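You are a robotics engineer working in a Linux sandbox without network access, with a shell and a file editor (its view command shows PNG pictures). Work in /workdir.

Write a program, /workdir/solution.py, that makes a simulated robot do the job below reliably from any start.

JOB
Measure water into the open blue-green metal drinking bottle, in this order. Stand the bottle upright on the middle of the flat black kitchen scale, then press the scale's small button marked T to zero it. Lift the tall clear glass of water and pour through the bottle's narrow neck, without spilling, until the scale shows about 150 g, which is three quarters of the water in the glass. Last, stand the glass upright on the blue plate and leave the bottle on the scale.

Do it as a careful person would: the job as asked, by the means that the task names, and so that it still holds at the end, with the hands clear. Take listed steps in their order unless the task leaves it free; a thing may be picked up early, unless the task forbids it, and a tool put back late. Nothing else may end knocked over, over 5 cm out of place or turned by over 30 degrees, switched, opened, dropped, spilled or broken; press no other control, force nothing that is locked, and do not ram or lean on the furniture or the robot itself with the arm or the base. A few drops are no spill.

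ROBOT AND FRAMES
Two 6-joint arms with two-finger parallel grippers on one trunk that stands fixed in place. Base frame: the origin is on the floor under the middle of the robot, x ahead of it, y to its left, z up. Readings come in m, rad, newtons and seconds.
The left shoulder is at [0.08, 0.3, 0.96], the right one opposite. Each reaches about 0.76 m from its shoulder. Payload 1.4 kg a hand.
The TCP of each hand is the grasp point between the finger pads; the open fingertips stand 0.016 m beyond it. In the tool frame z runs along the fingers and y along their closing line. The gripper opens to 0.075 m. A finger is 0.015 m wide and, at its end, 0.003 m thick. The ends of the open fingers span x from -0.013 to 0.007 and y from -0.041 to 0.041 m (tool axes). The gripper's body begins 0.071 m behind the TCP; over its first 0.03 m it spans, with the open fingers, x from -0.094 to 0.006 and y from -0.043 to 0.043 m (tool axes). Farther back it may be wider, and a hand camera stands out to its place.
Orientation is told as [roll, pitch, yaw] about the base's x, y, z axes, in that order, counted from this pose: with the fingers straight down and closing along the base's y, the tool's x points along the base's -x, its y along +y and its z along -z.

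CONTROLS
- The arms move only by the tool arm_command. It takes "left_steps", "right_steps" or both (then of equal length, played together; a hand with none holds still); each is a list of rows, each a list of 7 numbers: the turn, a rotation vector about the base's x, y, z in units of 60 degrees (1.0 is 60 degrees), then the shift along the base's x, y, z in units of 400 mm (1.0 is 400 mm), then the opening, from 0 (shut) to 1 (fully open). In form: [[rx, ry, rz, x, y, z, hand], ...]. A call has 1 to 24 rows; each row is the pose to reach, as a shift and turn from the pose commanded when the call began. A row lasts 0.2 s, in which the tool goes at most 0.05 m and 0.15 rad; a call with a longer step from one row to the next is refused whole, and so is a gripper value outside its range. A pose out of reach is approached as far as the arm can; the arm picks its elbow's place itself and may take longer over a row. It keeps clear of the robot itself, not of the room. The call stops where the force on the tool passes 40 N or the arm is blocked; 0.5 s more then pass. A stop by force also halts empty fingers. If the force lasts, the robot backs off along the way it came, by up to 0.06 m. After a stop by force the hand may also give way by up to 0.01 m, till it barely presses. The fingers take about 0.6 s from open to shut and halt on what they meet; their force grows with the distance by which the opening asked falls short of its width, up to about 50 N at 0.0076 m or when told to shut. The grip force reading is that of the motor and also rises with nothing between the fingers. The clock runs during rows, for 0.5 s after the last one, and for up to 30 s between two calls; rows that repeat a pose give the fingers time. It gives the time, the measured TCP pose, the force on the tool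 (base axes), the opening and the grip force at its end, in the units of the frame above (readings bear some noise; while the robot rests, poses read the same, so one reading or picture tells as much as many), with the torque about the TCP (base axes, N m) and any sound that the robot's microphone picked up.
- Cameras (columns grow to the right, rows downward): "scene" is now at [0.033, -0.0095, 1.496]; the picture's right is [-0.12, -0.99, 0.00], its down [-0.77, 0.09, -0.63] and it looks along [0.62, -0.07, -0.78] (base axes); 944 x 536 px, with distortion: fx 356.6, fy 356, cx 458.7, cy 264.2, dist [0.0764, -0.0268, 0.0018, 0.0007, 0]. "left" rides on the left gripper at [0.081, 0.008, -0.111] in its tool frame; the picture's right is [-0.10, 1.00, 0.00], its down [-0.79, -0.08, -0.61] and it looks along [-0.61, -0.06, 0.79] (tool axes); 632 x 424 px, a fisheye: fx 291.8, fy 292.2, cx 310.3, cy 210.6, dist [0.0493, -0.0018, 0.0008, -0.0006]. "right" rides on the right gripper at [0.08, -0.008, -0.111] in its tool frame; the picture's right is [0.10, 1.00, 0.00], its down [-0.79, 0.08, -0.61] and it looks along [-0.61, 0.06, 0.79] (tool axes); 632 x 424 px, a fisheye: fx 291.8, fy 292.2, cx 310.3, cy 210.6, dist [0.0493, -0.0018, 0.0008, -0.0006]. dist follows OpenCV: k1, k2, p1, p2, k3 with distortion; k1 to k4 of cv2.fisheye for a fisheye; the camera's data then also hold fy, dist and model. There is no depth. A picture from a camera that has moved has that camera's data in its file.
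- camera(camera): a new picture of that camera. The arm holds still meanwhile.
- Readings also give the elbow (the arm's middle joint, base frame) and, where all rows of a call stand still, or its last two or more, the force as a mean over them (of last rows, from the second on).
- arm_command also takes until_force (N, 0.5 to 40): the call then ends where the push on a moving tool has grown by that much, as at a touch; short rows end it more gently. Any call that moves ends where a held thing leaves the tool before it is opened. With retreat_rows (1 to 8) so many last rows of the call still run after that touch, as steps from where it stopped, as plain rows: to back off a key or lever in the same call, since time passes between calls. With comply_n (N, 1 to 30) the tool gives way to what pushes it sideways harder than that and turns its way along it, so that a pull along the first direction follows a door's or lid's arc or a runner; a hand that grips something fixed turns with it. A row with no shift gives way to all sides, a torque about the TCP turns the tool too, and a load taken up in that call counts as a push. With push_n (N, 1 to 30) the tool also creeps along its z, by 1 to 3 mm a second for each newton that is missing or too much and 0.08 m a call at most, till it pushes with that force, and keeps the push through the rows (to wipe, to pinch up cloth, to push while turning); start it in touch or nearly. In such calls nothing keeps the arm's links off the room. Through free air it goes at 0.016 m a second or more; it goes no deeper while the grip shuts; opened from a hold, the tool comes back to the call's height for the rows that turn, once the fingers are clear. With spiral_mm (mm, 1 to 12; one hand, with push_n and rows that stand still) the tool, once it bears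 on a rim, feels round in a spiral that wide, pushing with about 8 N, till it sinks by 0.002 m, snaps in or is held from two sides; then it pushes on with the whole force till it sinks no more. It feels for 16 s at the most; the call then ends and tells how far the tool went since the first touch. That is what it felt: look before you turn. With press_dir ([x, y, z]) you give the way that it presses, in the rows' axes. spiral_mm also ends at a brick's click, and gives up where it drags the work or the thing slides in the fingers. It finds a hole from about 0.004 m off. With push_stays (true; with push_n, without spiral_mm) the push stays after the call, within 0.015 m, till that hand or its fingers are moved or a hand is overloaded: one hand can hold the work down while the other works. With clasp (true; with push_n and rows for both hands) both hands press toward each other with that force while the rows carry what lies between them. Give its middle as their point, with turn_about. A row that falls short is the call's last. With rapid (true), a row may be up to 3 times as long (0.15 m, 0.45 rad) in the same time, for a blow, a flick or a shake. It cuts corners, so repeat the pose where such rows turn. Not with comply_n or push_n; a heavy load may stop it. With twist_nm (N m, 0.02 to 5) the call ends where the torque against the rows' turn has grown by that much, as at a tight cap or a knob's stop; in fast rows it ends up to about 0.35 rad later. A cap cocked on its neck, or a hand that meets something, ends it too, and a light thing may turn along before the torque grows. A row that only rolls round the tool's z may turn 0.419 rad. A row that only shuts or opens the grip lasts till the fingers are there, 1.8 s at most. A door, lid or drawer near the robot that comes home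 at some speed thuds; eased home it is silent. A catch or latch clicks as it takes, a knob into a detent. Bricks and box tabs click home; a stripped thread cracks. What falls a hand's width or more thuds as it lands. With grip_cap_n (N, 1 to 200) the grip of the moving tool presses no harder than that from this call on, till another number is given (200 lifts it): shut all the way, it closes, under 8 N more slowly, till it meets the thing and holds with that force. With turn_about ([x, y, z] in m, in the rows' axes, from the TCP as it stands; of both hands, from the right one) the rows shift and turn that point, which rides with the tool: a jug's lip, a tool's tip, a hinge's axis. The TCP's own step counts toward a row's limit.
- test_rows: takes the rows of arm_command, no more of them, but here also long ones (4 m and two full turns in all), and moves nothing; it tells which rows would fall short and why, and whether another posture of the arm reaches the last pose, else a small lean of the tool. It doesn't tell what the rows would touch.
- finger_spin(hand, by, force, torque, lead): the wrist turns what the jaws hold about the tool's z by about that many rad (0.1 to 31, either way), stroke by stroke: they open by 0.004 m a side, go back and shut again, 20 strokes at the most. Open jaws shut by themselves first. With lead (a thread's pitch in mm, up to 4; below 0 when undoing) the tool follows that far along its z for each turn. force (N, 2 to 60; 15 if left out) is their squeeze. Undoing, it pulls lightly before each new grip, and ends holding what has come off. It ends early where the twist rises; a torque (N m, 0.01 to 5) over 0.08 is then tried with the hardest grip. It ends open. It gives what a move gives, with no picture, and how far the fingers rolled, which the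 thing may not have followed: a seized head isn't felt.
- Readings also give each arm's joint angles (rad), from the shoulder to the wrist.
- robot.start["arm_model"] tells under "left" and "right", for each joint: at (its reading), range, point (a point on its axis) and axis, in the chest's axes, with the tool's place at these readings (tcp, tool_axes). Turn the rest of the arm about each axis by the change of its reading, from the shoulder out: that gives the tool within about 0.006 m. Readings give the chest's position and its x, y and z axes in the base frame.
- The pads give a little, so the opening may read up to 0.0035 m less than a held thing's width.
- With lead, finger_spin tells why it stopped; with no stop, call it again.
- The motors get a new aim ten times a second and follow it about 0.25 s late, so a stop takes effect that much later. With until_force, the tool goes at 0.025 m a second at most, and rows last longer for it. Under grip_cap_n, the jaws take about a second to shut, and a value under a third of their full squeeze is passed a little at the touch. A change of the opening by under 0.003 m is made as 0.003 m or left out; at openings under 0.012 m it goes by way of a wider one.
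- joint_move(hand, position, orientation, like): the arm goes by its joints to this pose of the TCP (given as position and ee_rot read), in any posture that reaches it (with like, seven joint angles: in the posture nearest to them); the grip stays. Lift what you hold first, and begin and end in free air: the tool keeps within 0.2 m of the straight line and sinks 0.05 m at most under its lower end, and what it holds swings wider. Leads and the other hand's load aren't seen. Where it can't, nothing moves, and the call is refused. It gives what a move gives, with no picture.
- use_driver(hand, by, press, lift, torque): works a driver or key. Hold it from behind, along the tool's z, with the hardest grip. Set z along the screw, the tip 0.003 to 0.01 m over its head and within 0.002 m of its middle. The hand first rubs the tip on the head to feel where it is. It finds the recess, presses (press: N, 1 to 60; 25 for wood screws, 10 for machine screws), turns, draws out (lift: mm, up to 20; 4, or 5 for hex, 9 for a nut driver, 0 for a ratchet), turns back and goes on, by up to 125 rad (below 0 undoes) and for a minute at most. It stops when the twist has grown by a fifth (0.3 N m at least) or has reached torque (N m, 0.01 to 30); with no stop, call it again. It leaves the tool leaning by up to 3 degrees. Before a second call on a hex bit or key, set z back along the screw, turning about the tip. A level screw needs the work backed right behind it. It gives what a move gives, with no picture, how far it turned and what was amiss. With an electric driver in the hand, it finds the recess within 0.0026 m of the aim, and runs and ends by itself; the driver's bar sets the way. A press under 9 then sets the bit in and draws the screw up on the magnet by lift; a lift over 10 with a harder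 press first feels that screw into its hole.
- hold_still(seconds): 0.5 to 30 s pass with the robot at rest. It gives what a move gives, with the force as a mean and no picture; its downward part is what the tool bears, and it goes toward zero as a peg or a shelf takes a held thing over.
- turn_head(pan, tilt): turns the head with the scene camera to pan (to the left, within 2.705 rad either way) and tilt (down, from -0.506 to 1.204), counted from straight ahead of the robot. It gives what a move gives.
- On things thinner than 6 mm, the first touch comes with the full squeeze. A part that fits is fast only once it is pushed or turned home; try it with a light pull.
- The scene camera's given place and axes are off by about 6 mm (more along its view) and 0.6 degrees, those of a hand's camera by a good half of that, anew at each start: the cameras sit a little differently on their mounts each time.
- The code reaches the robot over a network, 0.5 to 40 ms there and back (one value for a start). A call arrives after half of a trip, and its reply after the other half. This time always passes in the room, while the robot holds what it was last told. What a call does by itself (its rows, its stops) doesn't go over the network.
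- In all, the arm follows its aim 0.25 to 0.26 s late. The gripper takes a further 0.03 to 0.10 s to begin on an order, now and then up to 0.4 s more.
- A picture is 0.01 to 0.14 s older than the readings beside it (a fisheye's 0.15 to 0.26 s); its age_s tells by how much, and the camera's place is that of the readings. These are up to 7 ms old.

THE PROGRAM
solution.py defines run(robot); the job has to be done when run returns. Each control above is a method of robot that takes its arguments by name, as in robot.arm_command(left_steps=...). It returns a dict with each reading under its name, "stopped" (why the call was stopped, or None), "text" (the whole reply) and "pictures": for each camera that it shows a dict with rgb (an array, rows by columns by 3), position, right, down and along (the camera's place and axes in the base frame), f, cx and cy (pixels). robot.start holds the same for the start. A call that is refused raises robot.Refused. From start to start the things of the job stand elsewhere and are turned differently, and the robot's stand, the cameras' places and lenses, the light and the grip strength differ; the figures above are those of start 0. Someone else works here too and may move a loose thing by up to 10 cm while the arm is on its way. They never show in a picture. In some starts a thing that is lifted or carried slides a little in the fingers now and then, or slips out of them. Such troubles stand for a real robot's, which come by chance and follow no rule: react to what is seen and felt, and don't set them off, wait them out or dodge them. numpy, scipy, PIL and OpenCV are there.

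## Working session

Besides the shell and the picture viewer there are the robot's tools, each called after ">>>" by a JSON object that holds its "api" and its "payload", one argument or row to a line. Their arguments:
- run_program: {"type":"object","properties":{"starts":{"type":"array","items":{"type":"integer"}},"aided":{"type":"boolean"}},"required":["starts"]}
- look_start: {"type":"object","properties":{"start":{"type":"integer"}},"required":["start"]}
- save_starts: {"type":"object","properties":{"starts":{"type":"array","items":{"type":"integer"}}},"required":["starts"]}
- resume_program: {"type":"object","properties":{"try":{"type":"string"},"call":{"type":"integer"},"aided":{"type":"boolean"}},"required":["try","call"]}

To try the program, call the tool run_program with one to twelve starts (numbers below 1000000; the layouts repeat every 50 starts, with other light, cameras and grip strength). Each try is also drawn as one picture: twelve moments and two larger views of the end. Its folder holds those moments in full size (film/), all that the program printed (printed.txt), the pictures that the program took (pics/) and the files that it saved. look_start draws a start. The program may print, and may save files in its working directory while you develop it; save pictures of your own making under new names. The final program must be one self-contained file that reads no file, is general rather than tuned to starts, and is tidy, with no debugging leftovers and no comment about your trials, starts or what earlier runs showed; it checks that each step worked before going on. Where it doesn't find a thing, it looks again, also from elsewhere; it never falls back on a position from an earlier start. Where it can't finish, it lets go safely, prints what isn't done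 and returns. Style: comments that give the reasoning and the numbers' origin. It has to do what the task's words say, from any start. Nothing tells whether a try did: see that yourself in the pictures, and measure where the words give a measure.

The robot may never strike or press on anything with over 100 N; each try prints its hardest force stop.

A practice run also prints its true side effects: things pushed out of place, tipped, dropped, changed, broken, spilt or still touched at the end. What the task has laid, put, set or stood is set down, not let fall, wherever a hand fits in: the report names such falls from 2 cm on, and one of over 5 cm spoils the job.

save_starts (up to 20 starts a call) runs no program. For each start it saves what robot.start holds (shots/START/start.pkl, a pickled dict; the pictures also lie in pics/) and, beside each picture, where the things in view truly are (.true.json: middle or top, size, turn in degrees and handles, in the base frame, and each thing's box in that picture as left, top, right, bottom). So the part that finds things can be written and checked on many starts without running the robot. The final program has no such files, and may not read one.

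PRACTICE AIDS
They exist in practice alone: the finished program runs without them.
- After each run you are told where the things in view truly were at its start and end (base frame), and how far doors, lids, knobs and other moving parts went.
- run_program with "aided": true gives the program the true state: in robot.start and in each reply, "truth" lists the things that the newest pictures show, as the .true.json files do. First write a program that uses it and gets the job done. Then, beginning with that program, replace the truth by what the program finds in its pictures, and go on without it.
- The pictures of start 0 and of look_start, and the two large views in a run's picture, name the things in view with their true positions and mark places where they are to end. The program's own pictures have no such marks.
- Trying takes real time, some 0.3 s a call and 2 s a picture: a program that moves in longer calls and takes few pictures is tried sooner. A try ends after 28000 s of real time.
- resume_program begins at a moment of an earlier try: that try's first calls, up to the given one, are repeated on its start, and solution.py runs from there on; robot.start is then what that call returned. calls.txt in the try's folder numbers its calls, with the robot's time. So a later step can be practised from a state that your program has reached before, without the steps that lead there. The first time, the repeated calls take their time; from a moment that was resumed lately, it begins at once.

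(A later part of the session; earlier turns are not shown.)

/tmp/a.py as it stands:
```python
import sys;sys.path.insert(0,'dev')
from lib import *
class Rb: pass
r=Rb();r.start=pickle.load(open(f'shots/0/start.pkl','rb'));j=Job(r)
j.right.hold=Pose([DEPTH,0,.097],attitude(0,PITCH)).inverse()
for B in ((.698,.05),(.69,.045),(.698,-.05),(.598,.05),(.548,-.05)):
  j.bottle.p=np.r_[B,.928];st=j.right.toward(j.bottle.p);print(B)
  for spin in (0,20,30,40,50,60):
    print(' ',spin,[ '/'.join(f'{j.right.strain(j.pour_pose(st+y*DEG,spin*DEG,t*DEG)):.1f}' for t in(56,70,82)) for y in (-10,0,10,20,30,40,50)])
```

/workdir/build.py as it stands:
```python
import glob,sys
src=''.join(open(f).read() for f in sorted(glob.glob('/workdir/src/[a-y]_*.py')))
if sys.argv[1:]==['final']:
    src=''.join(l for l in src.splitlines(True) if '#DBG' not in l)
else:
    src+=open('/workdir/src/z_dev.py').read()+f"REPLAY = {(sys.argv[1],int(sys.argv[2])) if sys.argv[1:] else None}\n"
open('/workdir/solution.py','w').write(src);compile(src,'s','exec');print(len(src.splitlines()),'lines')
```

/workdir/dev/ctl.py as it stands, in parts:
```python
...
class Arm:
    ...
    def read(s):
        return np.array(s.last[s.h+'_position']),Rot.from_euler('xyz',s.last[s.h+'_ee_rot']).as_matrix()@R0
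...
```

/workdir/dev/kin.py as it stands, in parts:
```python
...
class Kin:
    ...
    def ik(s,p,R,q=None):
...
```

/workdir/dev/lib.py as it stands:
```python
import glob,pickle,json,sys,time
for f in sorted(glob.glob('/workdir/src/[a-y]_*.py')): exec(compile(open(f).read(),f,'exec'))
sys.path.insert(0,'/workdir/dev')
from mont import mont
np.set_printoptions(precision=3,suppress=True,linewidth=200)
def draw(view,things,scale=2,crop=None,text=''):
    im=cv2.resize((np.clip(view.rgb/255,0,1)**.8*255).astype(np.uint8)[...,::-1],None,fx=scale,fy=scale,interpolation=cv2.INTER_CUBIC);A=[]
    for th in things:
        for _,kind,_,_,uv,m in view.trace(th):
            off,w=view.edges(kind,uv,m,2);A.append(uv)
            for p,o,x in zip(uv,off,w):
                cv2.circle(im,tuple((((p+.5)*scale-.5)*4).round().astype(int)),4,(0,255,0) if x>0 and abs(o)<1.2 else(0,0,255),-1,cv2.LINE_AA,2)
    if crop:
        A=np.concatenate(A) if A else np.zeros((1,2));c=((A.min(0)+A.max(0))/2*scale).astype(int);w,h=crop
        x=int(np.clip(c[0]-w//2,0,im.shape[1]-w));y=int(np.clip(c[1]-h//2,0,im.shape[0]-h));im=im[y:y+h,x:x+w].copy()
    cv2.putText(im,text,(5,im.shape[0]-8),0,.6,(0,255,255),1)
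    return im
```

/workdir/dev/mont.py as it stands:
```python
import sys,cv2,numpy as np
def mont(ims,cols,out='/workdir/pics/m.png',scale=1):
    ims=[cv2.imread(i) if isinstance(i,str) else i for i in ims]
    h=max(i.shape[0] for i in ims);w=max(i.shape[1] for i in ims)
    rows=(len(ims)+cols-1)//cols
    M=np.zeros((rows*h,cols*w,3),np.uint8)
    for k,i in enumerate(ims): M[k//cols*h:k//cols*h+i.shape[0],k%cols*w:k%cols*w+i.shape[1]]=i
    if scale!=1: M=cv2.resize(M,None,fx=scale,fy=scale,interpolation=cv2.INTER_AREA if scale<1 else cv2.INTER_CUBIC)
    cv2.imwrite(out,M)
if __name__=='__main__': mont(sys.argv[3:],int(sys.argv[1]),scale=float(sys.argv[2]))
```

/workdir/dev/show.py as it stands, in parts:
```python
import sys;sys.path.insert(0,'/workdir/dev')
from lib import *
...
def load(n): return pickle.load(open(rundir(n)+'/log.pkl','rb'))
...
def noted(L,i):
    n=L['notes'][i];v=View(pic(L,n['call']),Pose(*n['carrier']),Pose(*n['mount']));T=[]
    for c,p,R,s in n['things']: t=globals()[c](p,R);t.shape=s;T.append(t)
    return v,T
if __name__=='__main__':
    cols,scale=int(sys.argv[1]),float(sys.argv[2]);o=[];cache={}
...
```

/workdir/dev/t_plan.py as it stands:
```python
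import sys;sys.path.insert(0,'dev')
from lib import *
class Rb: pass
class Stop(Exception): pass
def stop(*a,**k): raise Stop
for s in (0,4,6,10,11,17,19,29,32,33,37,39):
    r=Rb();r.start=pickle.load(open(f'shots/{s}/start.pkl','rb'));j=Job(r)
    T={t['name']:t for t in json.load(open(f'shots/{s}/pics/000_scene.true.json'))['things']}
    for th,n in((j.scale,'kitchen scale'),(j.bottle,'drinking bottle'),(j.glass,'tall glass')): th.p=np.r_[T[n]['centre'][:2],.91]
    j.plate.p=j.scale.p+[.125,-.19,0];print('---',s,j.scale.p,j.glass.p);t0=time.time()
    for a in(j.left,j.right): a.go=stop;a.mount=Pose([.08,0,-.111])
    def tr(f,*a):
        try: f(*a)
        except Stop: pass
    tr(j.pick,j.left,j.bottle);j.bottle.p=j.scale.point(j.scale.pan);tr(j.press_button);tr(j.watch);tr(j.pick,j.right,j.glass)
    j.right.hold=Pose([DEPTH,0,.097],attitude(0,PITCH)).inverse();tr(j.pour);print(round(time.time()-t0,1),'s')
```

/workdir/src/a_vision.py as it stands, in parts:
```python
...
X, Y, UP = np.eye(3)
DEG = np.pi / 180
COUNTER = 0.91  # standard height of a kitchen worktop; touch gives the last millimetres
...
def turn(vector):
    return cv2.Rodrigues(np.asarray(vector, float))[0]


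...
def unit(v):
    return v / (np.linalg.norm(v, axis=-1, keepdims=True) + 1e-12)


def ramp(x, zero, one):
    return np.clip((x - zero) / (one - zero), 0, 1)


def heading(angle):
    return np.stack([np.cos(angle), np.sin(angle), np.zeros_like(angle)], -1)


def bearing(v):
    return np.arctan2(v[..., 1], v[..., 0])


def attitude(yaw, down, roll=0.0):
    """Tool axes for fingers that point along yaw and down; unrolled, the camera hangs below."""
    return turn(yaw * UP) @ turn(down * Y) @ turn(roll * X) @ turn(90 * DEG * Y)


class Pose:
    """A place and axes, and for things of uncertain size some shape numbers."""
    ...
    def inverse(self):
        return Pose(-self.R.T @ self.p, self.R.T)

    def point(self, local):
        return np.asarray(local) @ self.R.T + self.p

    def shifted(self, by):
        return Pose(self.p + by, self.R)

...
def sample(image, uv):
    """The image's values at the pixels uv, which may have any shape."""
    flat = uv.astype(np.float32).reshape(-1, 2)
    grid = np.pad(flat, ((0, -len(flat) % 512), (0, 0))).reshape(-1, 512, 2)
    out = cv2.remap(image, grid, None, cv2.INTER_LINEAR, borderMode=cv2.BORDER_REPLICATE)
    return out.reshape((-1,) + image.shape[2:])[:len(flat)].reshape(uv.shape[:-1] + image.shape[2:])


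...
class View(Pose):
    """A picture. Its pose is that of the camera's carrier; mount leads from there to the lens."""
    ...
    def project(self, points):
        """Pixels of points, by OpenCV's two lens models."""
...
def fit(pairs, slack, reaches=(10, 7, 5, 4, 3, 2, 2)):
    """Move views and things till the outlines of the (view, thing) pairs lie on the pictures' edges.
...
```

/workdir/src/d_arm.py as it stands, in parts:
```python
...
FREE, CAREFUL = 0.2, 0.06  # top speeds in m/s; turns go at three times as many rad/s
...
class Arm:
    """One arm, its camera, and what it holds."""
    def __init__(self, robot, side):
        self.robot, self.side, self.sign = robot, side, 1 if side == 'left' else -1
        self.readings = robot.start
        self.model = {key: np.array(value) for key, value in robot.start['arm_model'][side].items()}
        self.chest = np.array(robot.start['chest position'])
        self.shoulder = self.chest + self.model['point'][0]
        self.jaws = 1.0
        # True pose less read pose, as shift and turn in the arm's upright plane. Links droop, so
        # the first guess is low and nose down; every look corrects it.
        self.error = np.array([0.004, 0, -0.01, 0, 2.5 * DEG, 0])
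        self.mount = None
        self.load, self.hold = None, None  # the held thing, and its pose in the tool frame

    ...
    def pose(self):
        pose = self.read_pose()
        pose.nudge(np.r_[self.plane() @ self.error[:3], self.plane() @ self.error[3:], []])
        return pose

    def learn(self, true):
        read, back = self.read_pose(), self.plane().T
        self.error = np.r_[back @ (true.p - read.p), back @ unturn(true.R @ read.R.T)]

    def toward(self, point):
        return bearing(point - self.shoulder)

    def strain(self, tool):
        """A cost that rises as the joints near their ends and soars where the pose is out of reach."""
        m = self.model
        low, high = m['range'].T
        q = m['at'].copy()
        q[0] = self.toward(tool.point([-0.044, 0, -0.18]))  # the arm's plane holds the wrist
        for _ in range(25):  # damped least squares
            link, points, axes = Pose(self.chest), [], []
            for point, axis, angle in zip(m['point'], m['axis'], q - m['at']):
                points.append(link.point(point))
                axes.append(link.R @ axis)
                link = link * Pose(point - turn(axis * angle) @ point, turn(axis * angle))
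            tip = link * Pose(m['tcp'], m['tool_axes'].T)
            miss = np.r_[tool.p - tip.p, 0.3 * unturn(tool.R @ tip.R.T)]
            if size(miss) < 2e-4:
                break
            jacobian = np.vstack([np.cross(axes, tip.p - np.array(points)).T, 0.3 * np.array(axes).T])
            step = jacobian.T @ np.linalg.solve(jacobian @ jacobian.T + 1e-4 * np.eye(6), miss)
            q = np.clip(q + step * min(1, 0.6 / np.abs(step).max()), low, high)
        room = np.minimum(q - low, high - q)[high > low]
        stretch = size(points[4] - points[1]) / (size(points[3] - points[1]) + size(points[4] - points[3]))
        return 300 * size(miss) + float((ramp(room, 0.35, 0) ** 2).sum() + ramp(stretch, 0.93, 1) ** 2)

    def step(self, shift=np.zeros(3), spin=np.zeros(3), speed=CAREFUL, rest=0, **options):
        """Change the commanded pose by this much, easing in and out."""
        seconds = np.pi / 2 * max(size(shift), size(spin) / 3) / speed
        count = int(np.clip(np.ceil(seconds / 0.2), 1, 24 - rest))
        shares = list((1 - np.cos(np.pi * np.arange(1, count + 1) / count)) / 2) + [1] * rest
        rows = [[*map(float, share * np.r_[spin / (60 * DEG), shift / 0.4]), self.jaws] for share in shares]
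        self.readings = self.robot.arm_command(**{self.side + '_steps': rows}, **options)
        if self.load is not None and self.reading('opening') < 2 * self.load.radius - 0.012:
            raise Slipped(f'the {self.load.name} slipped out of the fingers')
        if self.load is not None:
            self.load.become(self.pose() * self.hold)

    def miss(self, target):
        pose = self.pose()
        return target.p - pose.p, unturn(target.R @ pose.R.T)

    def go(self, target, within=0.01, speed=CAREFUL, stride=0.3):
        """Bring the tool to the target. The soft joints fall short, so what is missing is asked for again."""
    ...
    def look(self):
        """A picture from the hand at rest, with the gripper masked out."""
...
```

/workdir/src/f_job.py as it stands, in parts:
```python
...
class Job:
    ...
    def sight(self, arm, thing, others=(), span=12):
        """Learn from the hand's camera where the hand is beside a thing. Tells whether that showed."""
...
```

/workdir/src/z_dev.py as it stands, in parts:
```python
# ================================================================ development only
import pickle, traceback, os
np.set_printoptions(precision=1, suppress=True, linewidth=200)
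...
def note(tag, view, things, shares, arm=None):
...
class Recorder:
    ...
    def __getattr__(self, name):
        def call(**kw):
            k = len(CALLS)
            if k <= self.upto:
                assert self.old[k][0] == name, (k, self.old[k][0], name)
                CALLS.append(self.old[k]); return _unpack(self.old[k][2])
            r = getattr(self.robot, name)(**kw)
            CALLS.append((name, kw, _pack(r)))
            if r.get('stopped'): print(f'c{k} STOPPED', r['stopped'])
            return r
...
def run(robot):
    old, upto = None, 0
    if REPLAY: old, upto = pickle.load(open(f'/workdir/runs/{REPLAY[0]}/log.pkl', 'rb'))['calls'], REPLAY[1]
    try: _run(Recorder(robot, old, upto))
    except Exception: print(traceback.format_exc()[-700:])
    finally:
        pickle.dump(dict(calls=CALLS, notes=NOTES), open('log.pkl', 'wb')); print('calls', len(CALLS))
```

```bash
cd /workdir; python3 - <<'EOF'
a=open('src/d_arm.py').read()
i=a.index("    def strain(self");j=a.index("    def step(self")
a=a[:i]+'''    def strain(self, tool):
        """A cost that rises as the arm nears its limits and soars where a pose is out of reach.

        Lengths and limits are those of the arm model: shoulder, elbow and first wrist joint bend in
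        one upright plane, and that plane holds the wrist's centre.
        """
        upper, fore, link = 0.264, 0.252, 0.074
        wrist = tool.point([-0.044, 0, -0.167]) - self.shoulder
        ahead = heading(bearing(wrist))
        slope = np.arctan2(tool.R[2, 2], tool.R[:, 2] @ ahead)
        x, z = wrist @ ahead - 0.02 - link * np.cos(slope), wrist[2] - link * np.sin(slope)
        span = np.hypot(x, z)
        elbow = np.arccos(np.clip((span ** 2 + fore ** 2 - upper ** 2) / (2 * span * fore), -1, 1))
        bend = (np.arctan2(z, x) - elbow - slope) / DEG
        nearness = [(span - 0.49) / 0.02, (0.13 - span) / 0.04, (0.11 - wrist @ ahead) / 0.05,
                    (bend - 85) / 17, (-57 - bend) / 17]  # each is 1 at a limit
        return float((np.maximum(nearness, 0) ** 2).sum())

'''+a[j:]
a=a.replace('''        self.model = {key: np.array(value) for key, value in robot.start['arm_model'][side].items()}
        self.chest = np.array(robot.start['chest position'])
        self.shoulder = self.chest + self.model['point'][0]
''','''        self.shoulder = np.array([0.06, 0.3 * self.sign, 0.96])  # where the first joint's axis is level with the second
''')
open('src/d_arm.py','w').write(a)
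EOF
python3 /tmp/a.py | tr -d "'," | head -14; python3 dev/t_plan.py | paste -s -d' ' | sed 's/--- /\n/g' | cut -c1-220
cat > /tmp/b.py <<'EOF'
import sys;sys.path.insert(0,'dev')
from lib import *
import kin
st=pickle.load(open('shots/0/start.pkl','rb'));K=kin.Kin(st['arm_model']['right'],np.array(st['chest position']))
class Rb: pass
r=Rb();r.start=st;a=Arm(r,'right')
for dn in(12,25,45):
  for rr in(.17,.2,.23,.26,.6,.68,.7,.72,.74):
    P=Pose([.06+rr,-.3,1.02],attitude(0,dn*DEG));q,e,m=K.ik(P.p,P.R);print(dn,rr,round(a.strain(P),2),round(e*1000,1),round(m.min(),2),m.argmin(),end=' | ')
  print()
EOF
python3 /tmp/b.py
```

```text
(0.698 0.05)
  0 [7.3/6.4/5.7 6.8/5.5/4.6 7.7/5.9/4.6 10.3/7.6/5.8 14.9/11.1/8.4 22.2/16.9/13.1 33.1/25.7/20.5]
  20 [4.8/3.8/3.2 3.5/2.6/2.2 3.1/2.3/2.0 3.6/2.8/2.5 5.1/4.2/4.0 8.1/7.1/7.0 13.1/12.0/12.2]
  30 [6.7/5.7/5.0 4.4/3.7/3.4 3.4/2.9/2.9 3.3/3.1/3.3 4.1/4.1/4.7 6.0/6.4/7.7 9.6/10.6/12.8]
  40 [11.9/10.9/9.9 7.6/7.3/7.2 5.4/5.5/6.0 4.5/5.0/6.2 4.6/5.7/7.6 5.8/7.6/10.6 8.3/11.1/15.8]
  50 [23.2/21.5/19.6 15.0/15.1/15.1 10.3/11.4/12.9 7.9/9.7/12.3 6.9/9.6/13.4 7.2/10.8/16.1 8.7/13.6/21.0]
  60 [43.6/39.7/36.0 29.1/29.4/29.3 20.2/22.7/25.3 14.9/18.8/23.4 11.9/16.9/23.4 10.7/16.8/25.2 10.9/18.3/29.0]
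(0.69 0.045)
  0 [5.2/4.4/3.8 4.8/3.7/2.9 5.6/4.0/2.9 7.7/5.5/3.9 11.8/8.4/6.1 18.4/13.6/10.2 28.4/21.6/16.8]
  20 [3.1/2.3/1.8 2.0/1.4/1.0 1.7/1.1/0.9 2.1/1.5/1.3 3.3/2.6/2.4 5.8/4.9/4.8 10.1/9.1/9.2]
  30 [4.5/3.7/3.2 2.7/2.2/1.9 1.9/1.6/1.6 1.8/1.7/1.9 2.5/2.5/3.0 4.0/4.3/5.3 7.0/7.8/9.8]
  40 [9.0/8.1/7.2 5.3/5.0/4.9 3.5/3.5/4.0 2.8/3.2/4.1 2.9/3.7/5.2 3.8/5.2/7.8 5.9/8.3/12.3]
  50 [19.0/17.4/15.7 11.6/11.7/11.7 7.6/8.5/9.7 5.5/7.0/9.3 4.7/6.9/10.2 4.9/7.9/12.6 6.2/10.4/16.9]
  60 [37.7/34.0/30.6 24.4/24.5/24.5 16.3/18.5/20.8 11.5/14.9/19.1 8.9/13.3/19.1 7.9/13.2/20.7 8.0/14.5/24.2]

0 [0.68 0.05 0.91] [ 0.583 -0.177  0.91 ] pick bottle yaw off 0 cost 0.0 press [ 0. 45.  0.] 0.18 watch [-0.112  0.022  0.153] 0.0 pick glass yaw off 0 cost 0.19 pour [ 5. 20.] 5.56125851854477 0.0 s 
4 [ 0.58 -0.1   0.91] [ 0.411 -0.287  0.91 ] pick bottle yaw off 0 cost 0.0 press [ 0. 45. 45.] 0.34 watch [-0.103  0.051  0.153] 0.0 pick glass yaw off 0 cost 0.44 pour [0. 0.] 0.0 0.0 s 
6 [ 0.53 -0.05  0.91] [ 0.37  -0.244  0.91 ] pick bottle yaw off 0 cost 0.0 press [ 0. 55.  0.] 0.0 watch [-0.103  0.049  0.153] 0.0 pick glass yaw off 15 cost 0.61 pour [0. 0.] 0.0 0.0 s 
10 [ 0.58 -0.1   0.91] [ 0.395 -0.254  0.91 ] pick bottle yaw off 0 cost 0.0 press [ 0. 45. 45.] 0.34 watch [-0.103  0.051  0.153] 0.0 pick glass yaw off 15 cost 0.46 pour [0. 0.] 0.0 0.0 s 
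11 [ 0.53 -0.05  0.91] [ 0.387 -0.282  0.91 ] pick bottle yaw off 0 cost 0.0 press [ 0. 55.  0.] 0.0 watch [-0.103  0.049  0.153] 0.0 pick glass yaw off -15 cost 0.51 pour [0. 0.] 0.0 0.0 s 
17 [0.53 0.   0.91] [ 0.441 -0.135  0.91 ] pick bottle yaw off 0 cost 0.0 press [  0.  55. -45.] 0.16 watch [-0.107  0.042  0.153] 0.0 pick glass yaw off 0 cost 0.19 pour [0. 0.] 0.0 0.0 s 
19 [ 0.53 -0.05  0.91] [ 0.507 -0.265  0.91 ] pick bottle yaw off 0 cost 0.0 press [ 0. 55.  0.] 0.0 watch [-0.103  0.049  0.153] 0.0 pick glass yaw off 0 cost 0.19 pour [0. 0.] 0.0 0.0 s 
29 [ 0.58 -0.05  0.91] [ 0.389 -0.187  0.91 ] pick bottle yaw off 0 cost 0.0 press [ 0. 45.  0.] 0.17 watch [-0.106  0.045  0.153] 0.0 pick glass yaw off -15 cost 0.45 pour [0. 0.] 0.0 0.0 s 
32 [ 0.68 -0.05  0.91] [ 0.558 -0.227  0.91 ] pick bottle yaw off 0 cost 0.0 press [  0.  35. -45.] 0.51 watch [-0.109  0.037  0.153] 0.0 pick glass yaw off 0 cost 0.19 pour [ 0. 10.] 0.09704035236865963 0.0 s 
33 [0.53 0.   0.91] [ 0.354 -0.19   0.91 ] pick bottle yaw off 0 cost 0.0 press [ 0. 55.  0.] 0.0 watch [-0.107  0.042  0.153] 0.0 pick glass yaw off 15 cost 0.63 pour [0. 0.] 0.0 0.0 s 
37 [0.68 0.05 0.91] [ 0.53  -0.142  0.91 ] pick bottle yaw off 0 cost 0.0 press [ 0. 45.  0.] 0.18 watch [-0.112  0.022  0.153] 0.0 pick glass yaw off 0 cost 0.19 pour [ 5. 20.] 5.56125851854477 0.0 s 
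39 [ 0.53 -0.05  0.91] [ 0.355 -0.161  0.91 ] pick bottle yaw off 0 cost 0.0 press [ 0. 55.  0.] 0.0 watch [-0.103  0.049  0.153] 0.0 pick glass yaw off 15 cost 0.52 pour [0. 0.] 0.0 0.0 s
12 0.17 3.55 33.2 0.0 1 | 12 0.2 1.65 0.0 0.06 1 | 12 0.23 0.47 0.0 0.24 1 | 12 0.26 0.01 0.0 0.28 3 | 12 0.6 0.0 0.0 1.17 4 | 12 0.68 0.0 0.0 1.15 3 | 12 0.7 0.0 0.1 0.97 3 | 12 0.72 0.14 0.0 0.74 3 | 12 0.74 1.77 0.9 0.21 3 | 
25 0.17 2.12 0.0 0.19 1 | 25 0.2 0.73 0.0 0.33 1 | 25 0.23 0.07 0.1 0.47 1 | 25 0.26 0.0 0.0 0.49 3 | 25 0.6 0.0 0.1 1.37 3 | 25 0.68 0.39 0.0 0.66 3 | 25 0.7 2.38 4.7 0.3 3 | 25 0.72 6.08 24.2 0.0 3 | 25 0.74 11.53 41.5 0.0 3 | 
45 0.17 0.29 0.0 0.54 4 | 45 0.2 0.0 0.0 0.65 4 | 45 0.23 0.0 0.0 0.74 4 | 45 0.26 0.0 0.1 0.82 3 | 45 0.6 1.26 0.0 0.44 3 | 45 0.68 21.48 62.4 0.0 3 | 45 0.7 30.6 78.7 0.0 3 | 45 0.72 41.4 95.1 0.0 3 | 45 0.74 53.93 111.7 0.0 3 | 
```

```bash
cd /workdir; sed -i "s|    src+=open('/workdir/src/z_dev.py').read()|    src+=''.join(open(f).read() for f in sorted(glob.glob('/workdir/src/z*.py')))|" build.py
cat > src/zz_exp.py <<'EOF'
import time
def exp_pose(self, yaw, spin, tilt, back, height):
    R = turn(yaw * UP) @ turn(-tilt * X) @ turn(-spin * UP)
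    far = ramp(tilt, 56 * DEG, 25 * DEG)
    lip = (self.bottle.point(self.bottle.height * UP) + (height + 0.01 * far) * UP
           - (back + 0.07 * far) * heading(yaw + 90 * DEG) - 0.06 * far * heading(yaw))
    local = self.glass.radius * heading(90 * DEG + spin) + self.glass.height * UP
    return Pose(lip - R @ local, R) * self.right.hold.inverse()
def exp_watch(self):
    arm = self.left; arm.jaws = 1.0
    line = arm.toward(self.bottle.p) - 25 * DEG
    lens = self.bottle.p * [1, 1, 0] + (COUNTER + 0.17) * UP - 0.21 * heading(line)
    R = attitude(line - 30 * DEG, 0 * DEG, -90 * DEG)
    arm.go(arm.pose().shifted([-0.03, 0.06, 0]), .02, FREE)
    arm.go(Pose(lens - R @ arm.mount.p, R), 0.01, FREE)
    self.sight(arm, self.scale, [self.bottle], 40)
def snap(self, tag):
    note(tag, View(self.robot.camera(camera='left')['pictures']['left'], self.left.pose(), self.left.mount), [self.scale, self.glass], [])
def rlook(self, tag):
    arm = self.right; view = arm.look(); trial = copy.deepcopy(self.scale)
    shares = fit([(view, self.bottle), (view, trial)], {view: [0.006] * 3 + [0.02] * 3, trial: [.003, .003, 0, 0, 0, .02]})
    arm.learn(view); note(tag, view, [self.bottle, trial], shares, arm)
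def pour(self):
    arm = self.right; exp_watch(self)
    yaw, spin = arm.toward(self.bottle.p) + 5 * DEG, 28 * DEG
    P = lambda t: exp_pose(self, yaw, spin, t * DEG, 0.003, 0.026)
    for t in (15, 35, 56, 60):
        arm.go(P(t), 0.002 if t > 50 else 0.006, CAREFUL, 0.06); rlook(self, f'r{t}'); snap(self, f'l{t}')
    for t in (66, 72, 78, 81):
        arm.step(*arm.miss(P(t)), speed=.06)
        for i in range(3): snap(self, f'l{t}'); time.sleep(.4)
        arm.go(P(t), .002); rlook(self, f'r{t}'); snap(self, f'l{t}')
    for t in (85, 90, 97):
        arm.go(P(t), .003); self.robot.hold_still(seconds=2); snap(self, f'l{t}')
    arm.go(P(60), .005); rlook(self, 'back'); snap(self, 'end')
    raise SystemError('done')
Job.pour = pour
EOF
python3 build.py 008_start1 122
```

```text
921 lines
```

>>> {"api": "resume_program", "payload": {
  "try": "008_start1",
  "call": 122,
  "aided": true
}}

```text
start 1: the program ran to its end; ended at 196 s after 73 calls; force stops 0; side effects: tall glass tipped; spilled 171 ml or g; tall glass is still touched; drinking bottle is still touched; something was spilt; picture: runs/009_start1/film.png
truly, at the start (base frame, m): drinking bottle middle [0.445, 0.139, 1.007], turned -58.0 degrees; kitchen scale pan top [0.598, -0.05, 0.928], turned -90.0 degrees; kitchen scale tare button middle [0.494, -0.105, 0.929], slid to -0.0 (shut 0.0, open 0.002); tall glass middle [0.555, -0.313, 0.985], turned 174.0 degrees; side plate middle [0.705, -0.24, 0.92], turned -90.0 degrees; dishwasher power button middle [0.377, 0.188, 0.771], slid to -0.0 (shut 0.0, open 0.002); dishwasher start button middle [0.377, -0.152, 0.771], slid to -0.0 (shut 0.0, open 0.002); dishwasher program dial middle [0.368, 0.128, 0.777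], turned to 0.0 degrees (shut 0.0, open 240.0); steel scourer middle [0.58, -0.4, 0.926]; kitchen scale middle [0.58, -0.05, 0.919], turned -90.0 degrees; side plate middle [0.735, 0.21, 0.92], turned -90.0 degrees; teaspoon middle [0.7, -0.37, 0.917], turned -5.0 degrees
truly, at the end (base frame, m): drinking bottle middle [0.608, -0.048, 1.029], turned -67.0 degrees; kitchen scale pan top [0.598, -0.05, 0.928], turned -90.0 degrees; tall glass middle [0.647, -0.131, 1.141], turned -171.0 degrees; side plate middle [0.705, -0.24, 0.92], turned -90.0 degrees; kitchen scale middle [0.58, -0.05, 0.919], turned -90.0 degrees; side plate middle [0.735, 0.21, 0.92], turned -90.0 degrees; wall cupboard light button middle [0.839, -0.01, 1.406], slid to -0.0 (shut 0.0, open 0.002); radish top middle [0.863, 0.051, 0.923], turned -119.0 degrees; measuring jug middle [0.875, -0.31, 0.982], turned -90.0 degrees; carrot top middle [0.886, 0.008, 0.931], turned 0.0 degrees; saucer middle [0.885, 0.035, 0.92], turned -90.0 degrees; knob middle [1.005, -0.065, 1.185], turned -90.0 degrees; teaspoon middle [0.7, -0.37, 0.917], turned -5.0 degrees; steel scourer middle [0.58, -0.4, 0.926]; cucumber end middle [0.909, 0.048, 0.927], turned 120.0 degrees; kitchen roll middle [1.005, -0.065, 1.034], turned -90.0 degrees
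truly, parts that move: kitchen scale tare button slides from 0 (shut) to 2 (open) mm: -0 at the start, -0 to 2 on the way, -0 at the end; dishwasher power button slides from 0 (shut) to 2 (open) mm: -0 at the start, -0 to -0 on the way, -0 at the end; dishwasher start button slides from 0 (shut) to 2 (open) mm: -0 at the start, -0 to -0 on the way, -0 at the end; dishwasher program dial turns from 0 (shut) to 240 (open) degrees: 0 at the start, 0 to 0 on the way, 0 at the end; top drawer slides from 0 (shut) to 475 (open) mm: 0 at the start, 0 to 0 on the way, 0 at the end; wall cupboard light button slides from 0 (shut) to 2 (open) mm: -0 at the start, -0 to -0 on the way, -0 at the end
]t15.5/15
29 c136 r35 [0.87, 0.0] err[-2.7 1.8 10.3][-4.2 -1.5 1. ] bo[3.9 1.9 0.5] sc[4.8 2.3 0. ]
30 c137 l35 [] sc[4.8 2.3 0. ] gl[ 6.8 4.2 -1.4]t35.1/35
31 c142 r56 [0.33, 0.0] err[-1.9 0.2 9.9][-4.1 -1.4 1. ] bo[ 1.9 -6.1 -2.5]t0.0/5 sc[4.8 2.3 0. ]
32 c143 l56 [] sc[4.8 2.3 0. ] gl[ 8.3 3.3 -2.3]t56.4/57
33 c151 r60 [0.52, 0.0] err[-2.5 1.3 10.6][-3.8 -1.3 1. ] bo[ 1.9 -5.1 -1.5]t0.0/4 sc[4.8 2.3 0. ]
34 c152 l60 [] sc[4.8 2.3 0. ] gl[10.7 2.3 -3.3]t60.1/60
35 c154 l66 [] sc[4.8 2.3 0. ] gl[10.6 1.1 -2.2]t65.0/66
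36 c155 l66 [] sc[4.8 2.3 0. ] gl[10.6 1.1 -2.2]t65.0/66
37 c156 l66 [] sc[4.8 2.3 0. ] gl[10.6 1.1 -2.2]t65.0/66
38 c159 r66 [0.48, 0.0] err[-3.5 3.1 12.4][-3.6 -1.2 1.1] bo[ 1.9 -4.1 -1.5]t0.0/3 sc[4.8 2.3 0. ]
39 c160 l66 [] sc[4.8 2.3 0. ] gl[10.6 0.7 -3. ]t66.4/67
40 c162 l72 [] sc[4.8 2.3 0. ] gl[10.7 1.4 -1.3]t72.0/73
41 c163 l72 [] sc[4.8 2.3 0. ] gl[10.7 1.4 -1.3]t72.0/73
42 c164 l72 [] sc[4.8 2.3 0. ] gl[10.7 1.4 -1.3]t72.0/73
43 c166 r72 [0.29, 0.0] err[-6. 7.1 10.8][-3.4 -1. 1.1] bo[-1.1 -3.1 -1.5]t0.0/4 sc[4.8 2.3 0. ]
44 c167 l72 [] sc[4.8 2.3 0. ] gl[10.7 1.4 -1.3]t72.0/73
45 c169 l78 [] sc[4.8 2.3 0. ] gl[ 7.7 4. -3.2]t78.0/79
46 c170 l78 [] sc[4.8 2.3 0. ] gl[ 7.7 4. -3.2]t78.0/79
47 c171 l78 [] sc[4.8 2.3 0. ] gl[ 7.7 4. -3.2]t78.0/79
48 c173 r78 [0.35, 0.0] err[-8. 9.5 9. ][-3.4 -1. 1.2] bo[-2.1 -1.1 -2.5]t0.0/5 sc[4.8 2.3 0. ]
49 c174 l78 [] sc[4.8 2.3 0. ] gl[ 7.7 4. -3.2]t78.0/79
50 c176 l81 [] sc[4.8 2.3 0. ] gl[ 4.5 5.1 -4.7]t81.1/82
51 c177 l81 [] sc[4.8 2.3 0. ] gl[ 4.5 5.1 -4.7]t81.1/82
52 c178 l81 [] sc[4.8 2.3 0. ] gl[ 4.5 5.1 -4.7]t81.1/82
53 c180 r81 [0.3, 0.0] err[-10.9 13. 6.2][-3.3 -0.9 1.3] bo[-5.1 -0.1 -2.5]t0.0/6 sc[4.8 2.3 0. ]
54 c181 l81 [] sc[4.8 2.3 0. ] gl[ 4.5 5.1 -4.7]t81.1/82
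55 c184 l85 [] sc[4.8 2.3 0. ] gl[ 1.1 7.3 -8.2]t84.7/86
56 c187 l90 [] sc[4.8 2.3 0. ] gl[ 2. 6.3 -7.8]t90.2/91
57 c190 l97 [] sc[4.8 2.3 0. ] gl[ 2.6 6.8 -8.4]t97.2/98
58 c194 back [0.2, 0.0] err[-11.9 14.6 10. ][-3.1 -0.9 1.3] bo[-4.1 -3.1 -3.5]t0.0/8 sc[4.8 2.3 0. ]
59 c195 end [] sc[4.8 2.3 0. ] gl[-2.8 8.1 -6.6]t59.5/61
Traceback (most recent call last):
  File "solution.py", line 880, in run
    try: _run(Recorder(robot, old, upto))
         ~~~~^^^^^^^^^^^^^^^^^^^^^^^^^^^^
  File "solution.py", line 825, in run
    Job(robot).do()
    ~~~~~~~~~~~~~^^
  File "solution.py", line 818, in do
    self.pour()
    ~~~~~~~~~^^
  File "solution.py", line 919, in pour
    raise SystemError('done')
SystemError: done

calls 196
```

```bash
cd /workdir; grep -E "^(2[5-8]) " runs/009_start1/printed.txt; python3 dev/show.py 3 0.85 9:30r 9:32r 9:34r 9:35r 9:37r 9:40r 9:45r 9:31r 9:43r
```

```text
25 c122 hold [0.71] err[-2.7 0.2 10.4][-4.5 -2.7 1. ] gl[6.8 1.9 2.3]t3.2/2
26 c126 sight [0.48, 0.9] err[-4.5 -5.4 0.3][-2.4 -2.3 -2.1] sc[4.8 2.3 0. ] bo[ 2.8 -3.8 0.5]
27 c131 r15 [0.76, 0.0] err[-2. 2.6 9.5][-4.4 -1.9 1. ] bo[3.9 1.9 0.5] sc[4.8 2.3 0. ]
28 c132 l15 [] sc[4.8 2.3 0. ] gl[5.2 1. 1. ]t15.5/15
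```

View /workdir/pics/m.png

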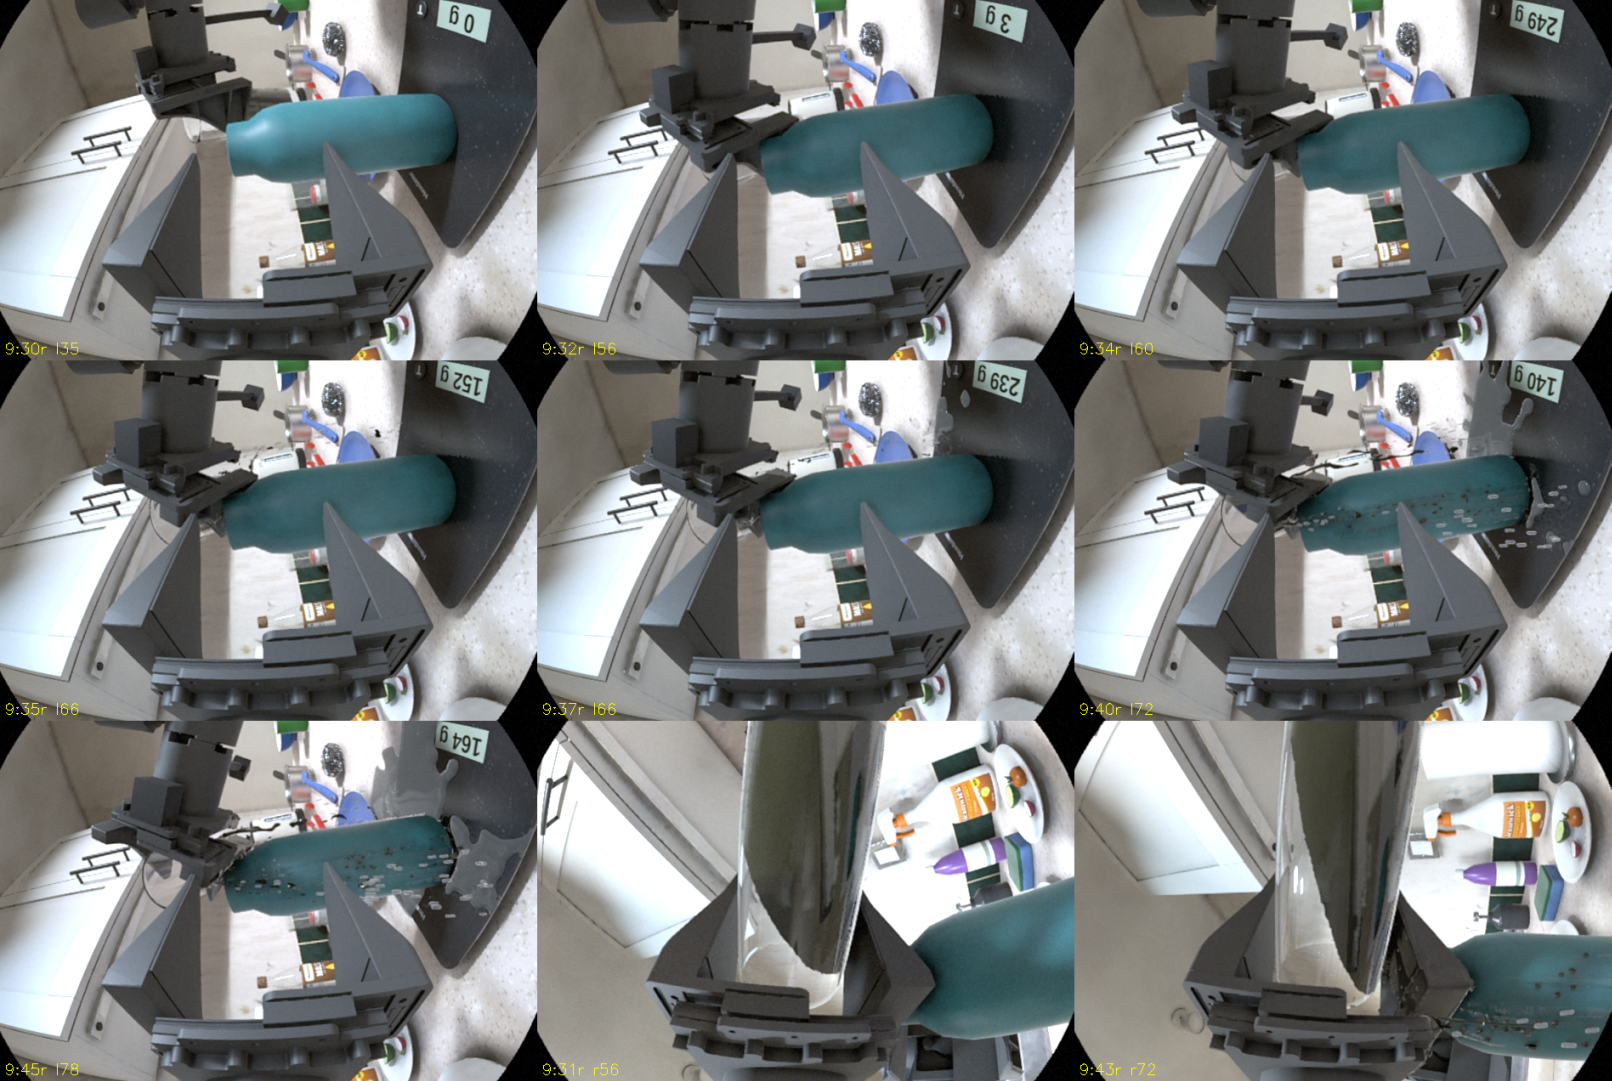

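```bash
cd /workdir; python3 - <<'EOF'
a=open('src/zz_exp.py').read()
a=a[:a.index("def pour(self)")]+'''def pour(self):
    arm = self.right; exp_watch(self)
    yaw, spin = arm.toward(self.bottle.p) + 0 * DEG, -25 * DEG
    P = lambda t: exp_pose(self, yaw, spin, t * DEG, 0.003, 0.028)
    for t in (15, 35, 56, 61):
        arm.go(P(t), 0.002 if t > 50 else 0.006, CAREFUL, 0.06); rlook(self, f'r{t}')
    snap(self, 'l61')
    for t in (66, 69, 74, 78, 80):
        arm.step(*arm.miss(P(t)), speed=.06)
        for i in range(2): snap(self, f'l{t}'); time.sleep(.5)
        rlook(self, f'r{t}'); snap(self, f'l{t}')
    arm.go(P(95), .005); self.robot.hold_still(seconds=2); snap(self, 'l95')
    arm.go(P(60), .01); snap(self, 'end')
    raise SystemExit
Job.pour = pour
'''
open('src/zz_exp.py','w').write(a)
a=open('src/z_dev.py').read()
a=a.replace("    except Exception: print","    except SystemExit: pass\n    except Exception: print")
a=a.replace("            r = getattr(self.robot, name)(**kw)\n","            t0 = time.time(); r = getattr(self.robot, name)(**kw); r['wall'] = time.time() - t0\n").replace("import pickle, traceback, os","import pickle, traceback, os, time")
open('src/z_dev.py','w').write(a)
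EOF
python3 build.py 008_start1 122
```

```text
922 lines
```

>>> {"api": "resume_program", "payload": {
  "try": "008_start1",
  "call": 122,
  "aided": true
}}

```text
start 1: the program ran to its end; ended at 199 s after 71 calls; force stops 0; side effects: tall glass tipped; spilled 13 ml or g; tall glass is still touched; something was spilt; picture: runs/010_start1/film.png
truly, at the start (base frame, m): drinking bottle middle [0.445, 0.139, 1.007], turned -58.0 degrees; kitchen scale pan top [0.598, -0.05, 0.928], turned -90.0 degrees; kitchen scale tare button middle [0.494, -0.105, 0.929], slid to -0.0 (shut 0.0, open 0.002); tall glass middle [0.555, -0.313, 0.985], turned 174.0 degrees; side plate middle [0.705, -0.24, 0.92], turned -90.0 degrees; dishwasher power button middle [0.377, 0.188, 0.771], slid to -0.0 (shut 0.0, open 0.002); dishwasher start button middle [0.377, -0.152, 0.771], slid to -0.0 (shut 0.0, open 0.002); dishwasher program dial middle [0.368, 0.128, 0.777], turned to 0.0 degrees (shut 0.0, open 240.0); steel scourer middle [0.58, -0.4, 0.926]; kitchen scale middle [0.58, -0.05, 0.919], turned -90.0 degrees; side plate middle [0.735, 0.21, 0.92], turned -90.0 degrees; teaspoon middle [0.7, -0.37, 0.917], turned -5.0 degrees
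truly, at the end (base frame, m): drinking bottle middle [0.6, -0.053, 1.025], turned -71.0 degrees; kitchen scale pan top [0.598, -0.05, 0.928], turned -90.0 degrees; kitchen scale tare button middle [0.494, -0.105, 0.929], slid to -0.0 (shut 0.0, open 0.002); tall glass middle [0.639, -0.126, 1.13], turned -145.0 degrees; side plate middle [0.705, -0.24, 0.92], turned -90.0 degrees; kitchen scale middle [0.58, -0.05, 0.919], turned -90.0 degrees; side plate middle [0.735, 0.21, 0.92], turned -90.0 degrees; radish top middle [0.863, 0.051, 0.923], turned -119.0 degrees; carrot top middle [0.886, 0.008, 0.931], turned 0.0 degrees; wall cupboard light button middle [0.839, -0.01, 1.406], slid to -0.0 (shut 0.0, open 0.002); measuring jug middle [0.875, -0.31, 0.982], turned -90.0 degrees; saucer middle [0.885, 0.035, 0.92], turned -90.0 degrees; teaspoon middle [0.7, -0.37, 0.917], turned -5.0 degrees; steel scourer middle [0.58, -0.4, 0.926]; knob middle [1.005, -0.065, 1.185], turned -90.0 degrees; cucumber end middle [0.909, 0.048, 0.927], turned 120.0 degrees
truly, parts that move: kitchen scale tare button slides from 0 (shut) to 2 (open) mm: -0 at the start, -0 to -0 on the way, -0 at the end; dishwasher power button slides from 0 (shut) to 2 (open) mm: -0 at the start, -0 to -0 on the way, -0 at the end; dishwasher start button slides from 0 (shut) to 2 (open) mm: -0 at the start, -0 to -0 on the way, -0 at the end; dishwasher program dial turns from 0 (shut) to 240 (open) degrees: 0 at the start, 0 to 0 on the way, 0 at the end; top drawer slides from 0 (shut) to 475 (open) mm: 0 at the start, 0 to 0 on the way, 0 at the end; wall cupboard light button slides from 0 (shut) to 2 (open) mm: -0 at the start, -0 to -0 on the way, -0 at the end
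.2 10.1][-4.6 -2.9 0.3] gl[4.9 2.3 0. ] bo[10. 1.2 0.5]
20 c102 sight [0.9, 0.87] err[-1.9 2.9 9.4][-4.6 -3.2 1.3] gl[4.9 2.3 0. ] bo[6.1 2. 0.5]
21 c106 sight [0.74, 0.87] err[-4. 0.9 9.9][-4.5 -2.9 1. ] gl[4.9 2.3 0. ] bo[4.8 2.1 0.5]
22 c109 sight [0.56, 0.88] err[-4. 1.2 9.9][-4.4 -2.9 1.1] gl[4.9 2.3 0. ] bo[4.4 2. 0.5]
23 c112 sight [0.6, 0.94] err[-2.7 0.2 10.4][-4.5 -2.7 1. ] gl[4.9 2.3 0. ] bo[6. 2.1 0.5]
24 c115 hold [0.75] err[-2.7 0.2 10.4][-4.5 -2.7 1. ] gl[7.4 3.2 0.7]t2.2/0
25 c122 hold [0.71] err[-2.7 0.2 10.4][-4.5 -2.7 1. ] gl[6.8 1.9 2.3]t3.2/2
26 c126 sight [0.49, 0.95] err[-4.2 -5.1 0.6][-2.3 -2.2 -2.1] sc[4.8 2.3 0. ] bo[ 3. -3.8 0.5]
27 c134 r15 [0.71, 0.52] err[0.1 2.7 9. ][-3.8 -5.2 0.8] bo[3.9 1.9 0.5] sc[3.9 1.1 0. ]
28 c138 r35 [0.75, 0.84] err[0.7 0.7 8.1][-3.1 -4.8 1.4] bo[3.9 1.9 0.5] sc[4.6 2.8 0. ]
29 c146 r56 [0.85, 0.73] err[0.2 2.2 6.6][-3.2 -3.4 2. ] bo[3.9 1.9 0.5] sc[5.1 3.3 0. ]
30 c153 r61 [0.85, 0.67] err[0.9 4.9 7.3][-3.4 -3.1 2.4] bo[3.9 1.9 0.5] sc[5. 2.9 0. ]
31 c154 l61 [] sc[4.8 2.3 0. ] gl[ 2.9 -3.2 -2.5]t61.2/62
32 c156 l66 [] sc[4.8 2.3 0. ] gl[ 2.5 1.3 -1.6]t65.3/66
33 c157 l66 [] sc[4.8 2.3 0. ] gl[ 2.5 1.3 -1.6]t65.3/66
34 c159 r66 [0.85, 0.68] err[2. 3.9 8.2][-3.6 -2.9 2.5] bo[3.9 1.9 0.5] sc[4.9 3. 0. ]
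35 c160 l66 [] sc[4.8 2.3 0. ] gl[ 2.5 1.3 -1.6]t65.3/66
36 c162 l69 [] sc[4.8 2.3 0. ] gl[ 3.8 0.8 -0.6]t69.0/69
37 c163 l69 [] sc[4.8 2.3 0. ] gl[ 3.8 0.8 -0.6]t69.0/69
38 c165 r69 [0.92, 0.72] err[2.4 4.1 8.5][-3.7 -2.6 2.6] bo[3.9 1.9 0.5] sc[4.7 2.7 0. ]
39 c166 l69 [] sc[4.8 2.3 0. ] gl[ 3.8 0.8 -0.6]t69.0/69
40 c168 l74 [] sc[4.8 2.3 0. ] gl[ 3.7 0.1 -0.6]t74.4/75
41 c169 l74 [] sc[4.8 2.3 0. ] gl[ 3.7 0.1 -0.6]t74.4/75
42 c171 r74 [0.92, 0.75] err[2.4 4.8 9.1][-3.8 -2.3 2.7] bo[3.9 1.9 0.5] sc[4.7 3.2 0. ]
43 c172 l74 [] sc[4.8 2.3 0. ] gl[ 3.7 0.1 -0.6]t74.4/75
44 c174 l78 [] sc[4.8 2.3 0. ] gl[ 3.8 1.3 -0.9]t77.9/78
45 c175 l78 [] sc[4.8 2.3 0. ] gl[ 3.8 1.3 -0.9]t77.9/78
46 c177 r78 [0.92, 0.79] err[2.2 5.1 9.9][-3.9 -2.1 2.5] bo[3.9 1.9 0.5] sc[4.8 3.6 0. ]
47 c178 l78 [] sc[4.8 2.3 0. ] gl[ 3.8 1.3 -0.9]t77.9/78
48 c180 l80 [] sc[4.8 2.3 0. ] gl[ 3.1 1.1 -0.3]t80.7/81
49 c181 l80 [] sc[4.8 2.3 0. ] gl[ 3.1 1.1 -0.3]t80.7/81
50 c183 r80 [0.87, 0.79] err[ 2.1 4.8 10.6][-3.9 -2. 2.4] bo[3.9 1.9 0.5] sc[4.8 3.7 0. ]
51 c184 l80 [] sc[4.8 2.3 0. ] gl[ 4.1 1.1 -0.3]t80.7/81
52 c190 l95 [] sc[4.8 2.3 0. ] gl[ 4.5 0. -0.5]t95.0/95
53 c193 end [] sc[4.8 2.3 0. ] gl[ 3.2 -0.2 1.2]t59.5/60
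calls 194
```

```bash
cd /workdir; cat > dev/lip.py <<'EOF'
import sys;sys.path.insert(0,'/workdir/dev')
from show import *
def disp(v,sc,k=3):
    gy,gx=np.meshgrid(np.arange(34,-34,-1/k)/1000,np.arange(15,-15,-1/k)/1000)
    return np.clip(sample(v.rgb,v.project(sc.point(sc.display+np.stack([gx,gy,0*gx],-1)))),0,255).astype(np.uint8)[...,::-1]
def lipview(L,i,W=400,H=420,mm=.3):
    v,T=noted(L,i);c=T[0].point(T[0].pan+[0,0,.185]);d=unit((c-v.lens.p)*[1,1,0]);r=np.cross(d,UP)
    gx,gy=np.meshgrid((np.arange(W)-W*.4)*mm/1000,(H/2-np.arange(H))*mm/1000)
    im=cv2.remap(v.rgb,v.project(c+gx[...,None]*r+gy[...,None]*UP).astype(np.float32),None,cv2.INTER_CUBIC)
    im=(np.clip(im/255,0,1)**.7*255).astype(np.uint8)[...,::-1].copy();D=disp(v,T[0],2);im[-D.shape[0]:,:D.shape[1]]=D
    cv2.putText(im,f"{i} {L['notes'][i]['tag']}",(5,20),0,.6,(0,0,255),1);return im
if __name__=='__main__':
    L=load(sys.argv[1]);mont([lipview(L,int(i)) for i in sys.argv[2:]],4)
    print([round(c[2].get('wall',0),1) for c in L['calls'][123:]])
EOF
python3 dev/lip.py 10 31 32 33 35 36 39 40 43 44 47 51 53
```

```text
[10.2, 3.9, 2.7, 1.1, 5.0, 4.8, 5.3, 5.4, 5.1, 2.7, 2.3, 1.2, 5.5, 5.8, 2.2, 1.1, 5.5, 19.5, 11.9, 12.4, 7.6, 8.2, 9.3, 2.5, 14.4, 8.0, 10.7, 11.5, 6.5, 3.2, 2.5, 1.9, 14.3, 2.1, 12.7, 29.8, 2.0, 3.8, 24.3, 2.0, 15.7, 34.6, 2.3, 3.3, 24.1, 2.1, 14.8, 37.5, 2.5, 3.7, 27.9, 3.0, 19.7, 35.9, 2.5, 4.5, 21.7, 2.2, 15.1, 30.3, 3.6, 5.3, 75.9, 14.5, 5.3, 3.3, 6.5, 3.6, 18.5, 6.7, 3.1]
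```

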